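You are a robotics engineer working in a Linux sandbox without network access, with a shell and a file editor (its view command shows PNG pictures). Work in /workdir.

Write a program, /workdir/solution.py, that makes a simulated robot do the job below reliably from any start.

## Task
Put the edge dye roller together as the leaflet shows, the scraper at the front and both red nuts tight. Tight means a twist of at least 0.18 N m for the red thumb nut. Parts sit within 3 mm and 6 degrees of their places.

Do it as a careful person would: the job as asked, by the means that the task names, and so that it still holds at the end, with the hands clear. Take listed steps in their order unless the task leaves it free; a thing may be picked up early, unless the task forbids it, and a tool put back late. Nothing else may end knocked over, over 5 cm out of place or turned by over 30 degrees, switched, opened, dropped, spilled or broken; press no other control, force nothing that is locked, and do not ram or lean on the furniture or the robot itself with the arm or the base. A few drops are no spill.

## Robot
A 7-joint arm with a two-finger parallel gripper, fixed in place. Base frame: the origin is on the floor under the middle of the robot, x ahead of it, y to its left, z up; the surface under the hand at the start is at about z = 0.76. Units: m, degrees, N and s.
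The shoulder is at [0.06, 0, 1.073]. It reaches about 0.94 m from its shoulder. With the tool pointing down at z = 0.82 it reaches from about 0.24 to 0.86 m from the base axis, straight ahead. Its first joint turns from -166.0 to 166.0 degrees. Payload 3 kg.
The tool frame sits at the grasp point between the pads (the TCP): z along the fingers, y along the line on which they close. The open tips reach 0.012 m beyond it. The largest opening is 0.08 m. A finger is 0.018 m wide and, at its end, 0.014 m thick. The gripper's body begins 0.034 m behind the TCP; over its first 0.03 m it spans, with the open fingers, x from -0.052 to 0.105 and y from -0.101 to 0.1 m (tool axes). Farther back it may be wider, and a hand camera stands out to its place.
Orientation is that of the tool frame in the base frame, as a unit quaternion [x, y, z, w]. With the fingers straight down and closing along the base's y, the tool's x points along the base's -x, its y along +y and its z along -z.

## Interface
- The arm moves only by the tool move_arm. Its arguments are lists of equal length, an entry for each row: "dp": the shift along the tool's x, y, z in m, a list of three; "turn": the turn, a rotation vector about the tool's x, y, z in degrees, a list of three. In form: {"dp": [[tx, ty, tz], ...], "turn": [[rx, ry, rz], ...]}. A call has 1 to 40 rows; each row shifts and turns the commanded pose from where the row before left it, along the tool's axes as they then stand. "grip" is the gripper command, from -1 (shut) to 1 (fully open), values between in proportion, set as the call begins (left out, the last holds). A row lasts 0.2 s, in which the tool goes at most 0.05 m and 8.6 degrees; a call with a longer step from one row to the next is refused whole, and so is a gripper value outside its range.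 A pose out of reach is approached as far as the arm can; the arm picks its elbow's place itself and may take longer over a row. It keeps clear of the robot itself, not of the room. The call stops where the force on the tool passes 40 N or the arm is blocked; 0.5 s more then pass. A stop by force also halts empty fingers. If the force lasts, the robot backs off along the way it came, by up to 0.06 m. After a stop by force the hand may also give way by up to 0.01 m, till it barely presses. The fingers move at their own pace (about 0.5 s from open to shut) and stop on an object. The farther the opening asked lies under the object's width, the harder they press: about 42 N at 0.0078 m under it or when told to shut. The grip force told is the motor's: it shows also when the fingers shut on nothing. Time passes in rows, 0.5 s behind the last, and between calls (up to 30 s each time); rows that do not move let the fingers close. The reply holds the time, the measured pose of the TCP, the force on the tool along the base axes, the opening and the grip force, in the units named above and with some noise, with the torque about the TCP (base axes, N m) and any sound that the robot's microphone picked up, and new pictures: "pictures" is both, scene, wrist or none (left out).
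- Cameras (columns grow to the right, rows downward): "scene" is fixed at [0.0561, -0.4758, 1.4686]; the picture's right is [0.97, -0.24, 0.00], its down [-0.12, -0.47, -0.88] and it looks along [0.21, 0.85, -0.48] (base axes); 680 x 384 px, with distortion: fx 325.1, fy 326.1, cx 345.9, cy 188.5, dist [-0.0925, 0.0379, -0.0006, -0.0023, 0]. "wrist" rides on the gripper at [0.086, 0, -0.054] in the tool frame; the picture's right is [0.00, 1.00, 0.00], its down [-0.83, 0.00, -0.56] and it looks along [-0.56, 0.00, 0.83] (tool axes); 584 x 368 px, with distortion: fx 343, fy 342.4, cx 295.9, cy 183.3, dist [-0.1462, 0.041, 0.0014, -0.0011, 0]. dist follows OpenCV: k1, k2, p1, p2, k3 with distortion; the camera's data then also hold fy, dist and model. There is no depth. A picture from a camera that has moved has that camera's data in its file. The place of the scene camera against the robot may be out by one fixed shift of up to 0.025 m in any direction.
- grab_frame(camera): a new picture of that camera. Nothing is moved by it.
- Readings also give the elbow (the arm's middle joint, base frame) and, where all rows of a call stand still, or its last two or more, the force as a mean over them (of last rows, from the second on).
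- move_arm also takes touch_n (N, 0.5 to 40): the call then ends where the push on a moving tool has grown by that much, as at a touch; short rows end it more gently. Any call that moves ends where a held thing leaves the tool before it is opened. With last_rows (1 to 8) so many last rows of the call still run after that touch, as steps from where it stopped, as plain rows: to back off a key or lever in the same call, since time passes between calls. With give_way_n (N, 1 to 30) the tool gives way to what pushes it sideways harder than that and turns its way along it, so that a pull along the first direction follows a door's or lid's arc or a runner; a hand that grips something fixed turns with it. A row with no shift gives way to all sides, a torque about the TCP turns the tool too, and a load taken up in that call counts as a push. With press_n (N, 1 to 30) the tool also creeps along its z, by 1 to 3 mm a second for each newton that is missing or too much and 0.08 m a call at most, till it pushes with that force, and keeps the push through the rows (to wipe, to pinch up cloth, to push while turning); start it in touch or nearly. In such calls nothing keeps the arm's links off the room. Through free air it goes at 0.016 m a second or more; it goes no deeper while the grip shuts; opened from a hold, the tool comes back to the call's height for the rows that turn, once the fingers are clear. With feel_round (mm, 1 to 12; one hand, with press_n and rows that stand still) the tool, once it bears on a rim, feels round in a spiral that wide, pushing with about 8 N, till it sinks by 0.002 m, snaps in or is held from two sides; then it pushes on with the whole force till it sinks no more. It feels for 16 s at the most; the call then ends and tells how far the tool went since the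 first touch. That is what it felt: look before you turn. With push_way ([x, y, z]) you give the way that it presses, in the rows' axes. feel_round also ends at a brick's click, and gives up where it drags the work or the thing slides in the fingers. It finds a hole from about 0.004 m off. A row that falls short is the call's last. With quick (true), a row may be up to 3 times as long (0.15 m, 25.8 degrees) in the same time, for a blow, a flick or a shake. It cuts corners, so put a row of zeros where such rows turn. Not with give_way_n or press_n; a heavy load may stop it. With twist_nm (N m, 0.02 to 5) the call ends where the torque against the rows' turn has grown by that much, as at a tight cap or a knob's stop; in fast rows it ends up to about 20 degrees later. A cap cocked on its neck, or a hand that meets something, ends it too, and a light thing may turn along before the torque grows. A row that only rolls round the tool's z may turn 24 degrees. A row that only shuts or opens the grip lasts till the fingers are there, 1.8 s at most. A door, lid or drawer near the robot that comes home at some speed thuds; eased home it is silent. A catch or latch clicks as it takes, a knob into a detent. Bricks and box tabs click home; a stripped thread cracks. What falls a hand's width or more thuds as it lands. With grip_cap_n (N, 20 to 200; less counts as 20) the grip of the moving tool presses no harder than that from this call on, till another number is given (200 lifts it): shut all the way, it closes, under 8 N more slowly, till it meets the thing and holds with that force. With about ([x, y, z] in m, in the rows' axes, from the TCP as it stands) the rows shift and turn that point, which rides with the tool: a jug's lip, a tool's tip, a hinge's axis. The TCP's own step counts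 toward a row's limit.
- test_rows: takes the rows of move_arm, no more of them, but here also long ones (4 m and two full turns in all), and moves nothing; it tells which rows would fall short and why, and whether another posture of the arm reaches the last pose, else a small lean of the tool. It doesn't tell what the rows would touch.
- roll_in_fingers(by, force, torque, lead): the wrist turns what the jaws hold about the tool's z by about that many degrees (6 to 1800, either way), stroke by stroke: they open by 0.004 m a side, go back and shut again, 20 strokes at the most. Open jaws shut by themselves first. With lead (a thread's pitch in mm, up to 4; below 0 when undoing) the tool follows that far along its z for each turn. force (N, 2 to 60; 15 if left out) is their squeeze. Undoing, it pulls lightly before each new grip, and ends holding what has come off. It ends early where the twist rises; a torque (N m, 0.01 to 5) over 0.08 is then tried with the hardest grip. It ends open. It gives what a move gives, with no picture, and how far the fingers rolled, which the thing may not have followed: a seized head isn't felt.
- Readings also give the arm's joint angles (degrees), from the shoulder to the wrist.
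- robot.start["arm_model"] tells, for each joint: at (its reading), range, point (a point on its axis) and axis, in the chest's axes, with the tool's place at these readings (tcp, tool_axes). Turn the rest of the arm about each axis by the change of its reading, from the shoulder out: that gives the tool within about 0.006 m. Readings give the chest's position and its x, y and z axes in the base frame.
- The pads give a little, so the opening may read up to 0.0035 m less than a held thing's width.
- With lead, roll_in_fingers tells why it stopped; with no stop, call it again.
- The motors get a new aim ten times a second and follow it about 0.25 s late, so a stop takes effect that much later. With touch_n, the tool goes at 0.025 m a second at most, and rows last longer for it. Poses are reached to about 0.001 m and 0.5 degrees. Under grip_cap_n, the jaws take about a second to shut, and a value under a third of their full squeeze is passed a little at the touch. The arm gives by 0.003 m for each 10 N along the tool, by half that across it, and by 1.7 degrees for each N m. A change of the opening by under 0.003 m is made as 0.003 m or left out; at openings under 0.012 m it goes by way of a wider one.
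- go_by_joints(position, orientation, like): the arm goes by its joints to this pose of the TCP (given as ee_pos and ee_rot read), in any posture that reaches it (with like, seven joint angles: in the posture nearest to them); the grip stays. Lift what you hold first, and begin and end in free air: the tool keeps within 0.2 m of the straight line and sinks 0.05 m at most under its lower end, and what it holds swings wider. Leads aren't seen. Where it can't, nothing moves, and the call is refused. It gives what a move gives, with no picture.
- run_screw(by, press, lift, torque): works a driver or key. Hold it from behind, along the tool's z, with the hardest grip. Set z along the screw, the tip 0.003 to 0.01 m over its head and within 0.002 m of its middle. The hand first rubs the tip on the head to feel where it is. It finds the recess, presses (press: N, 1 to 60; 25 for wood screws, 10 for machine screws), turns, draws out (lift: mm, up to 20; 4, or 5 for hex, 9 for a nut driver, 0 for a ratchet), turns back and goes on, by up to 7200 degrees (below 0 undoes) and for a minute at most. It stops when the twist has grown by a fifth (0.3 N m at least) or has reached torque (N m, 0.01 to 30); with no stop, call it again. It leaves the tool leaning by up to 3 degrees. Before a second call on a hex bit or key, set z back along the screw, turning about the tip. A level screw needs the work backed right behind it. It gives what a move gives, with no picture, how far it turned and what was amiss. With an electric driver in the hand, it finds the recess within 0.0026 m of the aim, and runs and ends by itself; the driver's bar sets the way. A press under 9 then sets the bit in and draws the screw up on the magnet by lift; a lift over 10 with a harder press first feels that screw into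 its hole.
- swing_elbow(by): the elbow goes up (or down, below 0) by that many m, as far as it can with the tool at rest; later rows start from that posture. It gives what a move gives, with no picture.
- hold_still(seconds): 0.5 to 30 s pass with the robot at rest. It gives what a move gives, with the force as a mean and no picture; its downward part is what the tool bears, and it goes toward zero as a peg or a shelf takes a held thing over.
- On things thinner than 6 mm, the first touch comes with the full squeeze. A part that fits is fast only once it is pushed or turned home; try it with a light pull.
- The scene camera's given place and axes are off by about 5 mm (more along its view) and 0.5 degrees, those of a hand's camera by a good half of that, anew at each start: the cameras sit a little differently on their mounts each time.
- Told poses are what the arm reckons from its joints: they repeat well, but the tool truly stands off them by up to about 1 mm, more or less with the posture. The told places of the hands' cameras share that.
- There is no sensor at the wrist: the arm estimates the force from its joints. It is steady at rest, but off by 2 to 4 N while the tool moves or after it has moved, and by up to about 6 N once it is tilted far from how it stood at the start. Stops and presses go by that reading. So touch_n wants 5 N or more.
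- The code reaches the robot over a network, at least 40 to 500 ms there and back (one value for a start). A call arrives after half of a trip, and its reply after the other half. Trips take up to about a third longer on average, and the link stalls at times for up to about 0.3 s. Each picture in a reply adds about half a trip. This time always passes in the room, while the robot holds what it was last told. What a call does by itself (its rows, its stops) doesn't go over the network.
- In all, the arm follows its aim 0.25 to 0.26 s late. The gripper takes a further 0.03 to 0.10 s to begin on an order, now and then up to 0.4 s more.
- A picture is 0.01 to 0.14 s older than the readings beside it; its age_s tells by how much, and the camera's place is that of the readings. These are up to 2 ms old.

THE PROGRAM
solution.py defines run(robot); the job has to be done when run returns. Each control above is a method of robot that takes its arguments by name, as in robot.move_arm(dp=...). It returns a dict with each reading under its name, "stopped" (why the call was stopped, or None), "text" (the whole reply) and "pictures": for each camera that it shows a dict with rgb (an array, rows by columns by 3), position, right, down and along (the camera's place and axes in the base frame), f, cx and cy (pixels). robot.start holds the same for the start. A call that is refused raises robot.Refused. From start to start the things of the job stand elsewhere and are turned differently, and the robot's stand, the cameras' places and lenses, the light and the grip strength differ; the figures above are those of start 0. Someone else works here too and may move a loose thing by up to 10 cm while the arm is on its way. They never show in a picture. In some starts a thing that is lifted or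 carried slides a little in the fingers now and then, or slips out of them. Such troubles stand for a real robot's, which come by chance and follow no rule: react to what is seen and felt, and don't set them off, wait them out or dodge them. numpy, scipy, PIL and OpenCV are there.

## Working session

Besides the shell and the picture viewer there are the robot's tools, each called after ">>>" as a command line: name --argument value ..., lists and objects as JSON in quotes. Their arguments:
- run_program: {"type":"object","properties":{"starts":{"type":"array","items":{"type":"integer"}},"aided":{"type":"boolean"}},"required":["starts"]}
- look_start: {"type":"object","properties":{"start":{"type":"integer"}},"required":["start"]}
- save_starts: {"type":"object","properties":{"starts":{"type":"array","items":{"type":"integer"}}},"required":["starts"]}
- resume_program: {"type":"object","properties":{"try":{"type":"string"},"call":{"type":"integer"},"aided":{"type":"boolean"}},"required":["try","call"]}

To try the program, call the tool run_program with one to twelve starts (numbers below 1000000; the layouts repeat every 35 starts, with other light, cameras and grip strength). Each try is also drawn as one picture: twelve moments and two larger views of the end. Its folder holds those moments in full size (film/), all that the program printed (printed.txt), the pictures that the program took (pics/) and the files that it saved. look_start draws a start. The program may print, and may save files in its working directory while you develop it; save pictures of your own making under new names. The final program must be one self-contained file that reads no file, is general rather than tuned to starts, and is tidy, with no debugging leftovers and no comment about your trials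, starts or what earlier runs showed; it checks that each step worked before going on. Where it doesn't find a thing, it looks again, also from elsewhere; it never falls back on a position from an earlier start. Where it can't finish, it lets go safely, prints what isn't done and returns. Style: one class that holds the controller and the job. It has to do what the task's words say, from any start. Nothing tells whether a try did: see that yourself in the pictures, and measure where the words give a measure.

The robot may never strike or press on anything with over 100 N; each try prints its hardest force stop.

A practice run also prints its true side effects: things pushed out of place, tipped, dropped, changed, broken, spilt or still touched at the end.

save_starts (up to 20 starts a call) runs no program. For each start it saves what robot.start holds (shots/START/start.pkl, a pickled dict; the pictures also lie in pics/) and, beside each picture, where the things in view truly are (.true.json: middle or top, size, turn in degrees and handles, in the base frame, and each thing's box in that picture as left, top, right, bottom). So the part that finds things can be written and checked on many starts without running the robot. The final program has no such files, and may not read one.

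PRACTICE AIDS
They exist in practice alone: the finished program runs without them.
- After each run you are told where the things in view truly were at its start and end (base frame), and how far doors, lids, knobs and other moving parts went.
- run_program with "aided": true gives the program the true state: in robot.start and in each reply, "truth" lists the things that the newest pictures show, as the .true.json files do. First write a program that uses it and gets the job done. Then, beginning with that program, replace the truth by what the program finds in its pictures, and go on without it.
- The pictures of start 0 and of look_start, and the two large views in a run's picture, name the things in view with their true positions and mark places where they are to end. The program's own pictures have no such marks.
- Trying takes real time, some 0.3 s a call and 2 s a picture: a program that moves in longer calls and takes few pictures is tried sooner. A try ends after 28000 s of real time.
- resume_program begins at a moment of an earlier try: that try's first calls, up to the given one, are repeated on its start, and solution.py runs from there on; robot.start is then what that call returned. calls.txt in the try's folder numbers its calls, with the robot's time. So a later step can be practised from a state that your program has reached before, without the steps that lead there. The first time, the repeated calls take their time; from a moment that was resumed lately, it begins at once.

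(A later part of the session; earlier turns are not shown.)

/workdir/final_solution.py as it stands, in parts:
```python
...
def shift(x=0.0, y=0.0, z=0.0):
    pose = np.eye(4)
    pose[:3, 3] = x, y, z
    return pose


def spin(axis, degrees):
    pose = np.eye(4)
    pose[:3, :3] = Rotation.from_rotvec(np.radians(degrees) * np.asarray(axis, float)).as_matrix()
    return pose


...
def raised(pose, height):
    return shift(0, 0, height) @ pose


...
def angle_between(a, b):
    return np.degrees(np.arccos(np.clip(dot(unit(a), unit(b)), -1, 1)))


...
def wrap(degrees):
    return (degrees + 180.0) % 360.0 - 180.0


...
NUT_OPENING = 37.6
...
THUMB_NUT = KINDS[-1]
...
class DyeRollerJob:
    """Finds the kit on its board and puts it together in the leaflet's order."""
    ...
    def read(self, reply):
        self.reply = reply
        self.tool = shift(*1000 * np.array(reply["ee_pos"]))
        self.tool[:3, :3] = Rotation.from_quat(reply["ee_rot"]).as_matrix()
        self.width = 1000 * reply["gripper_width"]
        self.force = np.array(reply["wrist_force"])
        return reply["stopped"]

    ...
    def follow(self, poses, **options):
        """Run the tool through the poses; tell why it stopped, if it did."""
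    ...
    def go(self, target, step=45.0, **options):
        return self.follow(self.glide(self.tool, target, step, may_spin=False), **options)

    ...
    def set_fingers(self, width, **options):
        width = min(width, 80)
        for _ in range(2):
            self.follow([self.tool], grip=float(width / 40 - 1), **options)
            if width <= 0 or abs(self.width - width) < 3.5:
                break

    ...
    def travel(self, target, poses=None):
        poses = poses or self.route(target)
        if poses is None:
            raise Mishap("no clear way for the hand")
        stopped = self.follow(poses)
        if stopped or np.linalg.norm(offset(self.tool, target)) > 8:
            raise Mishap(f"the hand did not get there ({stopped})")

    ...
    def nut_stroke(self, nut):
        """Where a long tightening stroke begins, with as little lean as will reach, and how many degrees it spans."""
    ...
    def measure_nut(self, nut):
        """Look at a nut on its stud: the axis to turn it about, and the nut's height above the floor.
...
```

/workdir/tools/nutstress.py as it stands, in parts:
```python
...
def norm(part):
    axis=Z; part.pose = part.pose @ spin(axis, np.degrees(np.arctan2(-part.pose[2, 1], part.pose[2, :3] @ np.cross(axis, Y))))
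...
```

```bash
cd /workdir && cat > exp/twist2.py <<'E'


def yaw_of(job, axis):
    job.follow([job.tool], pictures="wrist")
    nuts = [t for t in job.reply["truth"] if "nut" in t["name"]]
    mine = min(nuts, key=lambda t: np.linalg.norm(1000 * np.array(t["centre"][:2]) - axis[:2, 3]))
    base = [t for t in job.reply["truth"] if t["name"].endswith("base")][0]
    return mine["yaw"] - base["yaw"]


def brief(r):
    skip = ("ee_", "wrist", "joint", "elbow", "chest", "truth", "t:", "mean", "torque", "grip")
    return " | ".join(l for l in r["text"].split("\n") if not l.startswith(skip))[:170]


def run(robot):
    job = DyeRollerJob(robot)
    job.run()
    for nut in [p for p in job.parts if p.kind is THUMB_NUT]:
        hold, span = job.nut_stroke(nut)
        job.set_fingers(NUT_OPENING)
        job.travel(raised(job.base.pose @ shift(*nut.seat[:2, 3]) @ hold, 25))
        axis = job.measure_nut(nut)[0]
        job.go(axis @ hold, 4, touch_n=8)
        left = yaw_of(job, axis)
        print("lean", round(float(angle_between(job.tool[:3, 2], -Z)), 1))
        job.follow([axis @ spin(Z, -a) @ hold for a in range(8, 129, 8)])
        job.set_fingers(0, grip_cap_n=200)
        job.follow([axis @ spin(Z, -a) @ hold for a in range(120, -1, -8)])
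        job.set_fingers(NUT_OPENING)
        print("  loosened by", wrap(yaw_of(job, axis) - left))
        job.follow([axis @ spin(Z, -a) @ hold for a in range(8, 65, 8)])
        for torque in (0.18, 0.25, 0.35):
            r = robot.roll_in_fingers(by=360, force=15, torque=torque, lead=1.0)
            job.read(r)
            print("  torque", torque, "-> degrees short of where the program left it:", wrap(yaw_of(job, axis) - left), "|", brief(r))
        job.go(raised(job.tool, 40), 8)
E
cat final_solution.py exp/twist2.py > solution.py && python -c "import solution"
```

```text
(no output)
```

>>> run_program --starts '[177,173,179]' --aided true

```text
start 177: the program ran to its end; ended at 1301 s after 543 calls; force stops 0; side effects: none; picture: runs/049_start177/film.png
truly, at the start (base frame, m): dye tank middle [0.438, 0.263, 0.783], turned 42.0 degrees; orange scraper middle [0.288, 0.486, 0.788], turned -45.0 degrees; bearing block middle [0.305, 0.566, 0.791], turned -28.0 degrees; bearing block middle [0.334, 0.442, 0.791], turned 124.0 degrees; brass roller middle [0.595, 0.185, 0.794], turned -45.0 degrees; fence plate middle [0.67, 0.26, 0.777], turned -45.0 degrees; red thumb nut middle [0.671, 0.135, 0.781], turned -43.0 degrees; red thumb nut middle [0.74, 0.182, 0.781], turned -45.0 degrees
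truly, at the end (base frame, m): dye tank middle [0.535, 0.365, 0.804], turned -45.0 degrees; orange scraper middle [0.519, 0.348, 0.812], turned -45.0 degrees; bearing block middle [0.506, 0.394, 0.811], turned -45.0 degrees; bearing block middle [0.565, 0.335, 0.811], turned 134.0 degrees; brass roller middle [0.535, 0.365, 0.825], turned -46.0 degrees; fence plate middle [0.536, 0.365, 0.841], turned -45.0 degrees; red thumb nut middle [0.579, 0.348, 0.849], turned -66.0 degrees; red thumb nut middle [0.52, 0.408, 0.849], turned -53.0 degrees; dye roller base middle [0.535, 0.364, 0.81], turned -45.0 degrees; dye roller board middle [0.514, 0.344, 0.778], turned -45.0 degrees; cobbler's hammer middle [0.847, 0.407, 0.774], turned -84.0 degrees; suede shoulder bag middle [0.56, 0.789, 0.788]
The dye roller is assembled.
lean 0.3
  loosened by 43.0
  torque 0.18 -> degrees short of where the program left it: 22.0 | fingers rolled: 11.0 | strokes: 2 | stopped: the twist at the wrist rose to the torque asked for
  torque 0.25 -> degrees short of where the program left it: 18.0 | fingers rolled: 2.0 | strokes: 2 | stopped: the twist at the wrist rose to the torque asked for
  torque 0.35 -> degrees short of where the program left it: 11.0 | fingers rolled: 1.0 | strokes: 2 | stopped: the twist at the wrist rose to the torque asked for
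lean 0.1
  loosened by 110.0
  torque 0.18 -> degrees short of where the program left it: 21.0 | fingers rolled: 64.0 | strokes: 3 | stopped: the twist at the wrist rose to the torque asked for
  torque 0.25 -> degrees short of where the program left it: 16.0 | fingers rolled: 1.0 | strokes: 2 | stopped: the twist at the wrist rose to the torque asked for
  torque 0.35 -> degrees short of where the program left it: 10.0 | fingers rolled: 1.0 | strokes: 2 | stopped: the twist at the wrist rose to the torque asked for

start 173: the program crashed; ended at 1257 s after 517 calls; force stops 0; side effects: none; picture: runs/049_start173/film.png
truly, at the start (base frame, m): dye tank middle [0.479, 0.31, 0.784], turned -148.0 degrees; orange scraper middle [0.394, 0.45, 0.788], turned -45.0 degrees; bearing block middle [0.534, 0.394, 0.791], turned -155.0 degrees; bearing block middle [0.421, 0.405, 0.791], turned -37.0 degrees; brass roller middle [0.701, 0.15, 0.794], turned -45.0 degrees; fence plate middle [0.794, 0.199, 0.777], turned 27.0 degrees; red thumb nut middle [0.758, 0.092, 0.781], turned -60.0 degrees; red thumb nut middle [0.846, 0.146, 0.781], turned -45.0 degrees
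truly, at the end (base frame, m): dye tank middle [0.642, 0.332, 0.804], turned -45.0 degrees; bearing block middle [0.613, 0.362, 0.811], turned 135.0 degrees; bearing block middle [0.672, 0.302, 0.811], turned -45.0 degrees; brass roller middle [0.643, 0.333, 0.825], turned -45.0 degrees; fence plate middle [0.642, 0.332, 0.841], turned -45.0 degrees; red thumb nut middle [0.627, 0.376, 0.849], turned -73.0 degrees; red thumb nut middle [0.686, 0.316, 0.85], turned 29.0 degrees; dye roller base middle [0.642, 0.332, 0.81], turned -45.0 degrees; dye roller board middle [0.621, 0.31, 0.778], turned -45.0 degrees; suede shoulder bag middle [0.666, 0.754, 0.788]
The dye roller is assembled.
lean 0.3
  loosened by 99.0
Traceback (most recent call last):
  File "solution.py", line 1773, in run
    job.follow([axis @ spin(Z, -a) @ hold for a in range(8, 65, 8)])
    ~~~~~~~~~~^^^^^^^^^^^^^^^^^^^^^^^^^^^^^^^^^^^^^^^^^^^^^^^^^^^^^^
  File "solution.py", line 906, in follow
    stopped = self.read(self.robot.move_arm(dp=[(s[:3, 3] / 1000).tolist() for s in steps],
                        ~~~~~~~~~~~~~~~~~~~^^^^^^^^^^^^^^^^^^^^^^^^^^^^^^^^^^^^^^^^^^^^^^^^
Refused: row 1 steps farther than a row can; nothing moved

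start 179: the program ran to its end; ended at 1256 s after 551 calls; force stops 0; side effects: none; picture: runs/049_start179/film.png
truly, at the start (base frame, m): dye tank middle [0.556, 0.395, 0.784], turned 114.0 degrees; orange scraper middle [0.429, 0.556, 0.788], turned -45.0 degrees; bearing block middle [0.421, 0.489, 0.789], turned 104.0 degrees; bearing block middle [0.445, 0.628, 0.791], turned -146.0 degrees; brass roller middle [0.737, 0.256, 0.794], turned -45.0 degrees; fence plate middle [0.811, 0.33, 0.777], turned -45.0 degrees; red thumb nut middle [0.808, 0.185, 0.781], turned -45.0 degrees; red thumb nut middle [0.851, 0.206, 0.781], turned -67.0 degrees; dye roller board middle [0.655, 0.415, 0.778], turned -45.0 degrees; dye roller base middle [0.677, 0.436, 0.81], turned -45.0 degrees
truly, at the end (base frame, m): dye tank middle [0.676, 0.436, 0.804], turned -45.0 degrees; bearing block middle [0.705, 0.406, 0.811], turned -45.0 degrees; bearing block middle [0.646, 0.465, 0.811], turned 135.0 degrees; brass roller middle [0.675, 0.436, 0.825], turned -45.0 degrees; fence plate middle [0.676, 0.436, 0.841], turned -45.0 degrees; red thumb nut middle [0.66, 0.48, 0.849], turned -61.0 degrees; red thumb nut middle [0.719, 0.42, 0.849], turned -138.0 degrees; dye roller base middle [0.675, 0.436, 0.81], turned -46.0 degrees; dye roller board middle [0.655, 0.415, 0.778], turned -45.0 degrees; cobbler's hammer middle [0.988, 0.478, 0.774], turned -84.0 degrees; suede shoulder bag middle [0.701, 0.86, 0.788]
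The dye roller is assembled.
lean 0.2
  loosened by 103.0
  torque 0.18 -> degrees short of where the program left it: 17.0 | fingers rolled: 64.0 | strokes: 3 | stopped: the twist at the wrist rose to the torque asked for
  torque 0.25 -> degrees short of where the program left it: 15.0 | fingers rolled: 1.0 | strokes: 2 | stopped: the twist at the wrist rose to the torque asked for
  torque 0.35 -> degrees short of where the program left it: 2.0 | fingers rolled: 103.0 | strokes: 5 | stopped: the twist at the wrist rose to the torque asked for
lean 0.2
  loosened by 89.0
  torque 0.18 -> degrees short of where the program left it: 13.0 | fingers rolled: 64.0 | strokes: 3 | stopped: the twist at the wrist rose to the torque asked for
  torque 0.25 -> degrees short of where the program left it: 12.0 | fingers rolled: 1.0 | strokes: 2 | stopped: the twist at the wrist rose to the torque asked for
  torque 0.35 -> degrees short of where the program left it: 8.0 | fingers rolled: 36.0 | strokes: 2 | stopped: the twist at the wrist rose to the torque asked for
```

```bash
cd /workdir && cp final_solution.py solution.py
```

```text
(no output)
```

```bash
cd /workdir && for s in 170 175 181; do cmp solution.py runs/047_start$s/solution.py && echo "same as tried at $s"; done; grep -c "truth\|pickle\|open(" solution.py; tail -n 3 solution.py
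```

```text
same as tried at 170
same as tried at 175
same as tried at 181
0

def run(robot):
    DyeRollerJob(robot).run()
```

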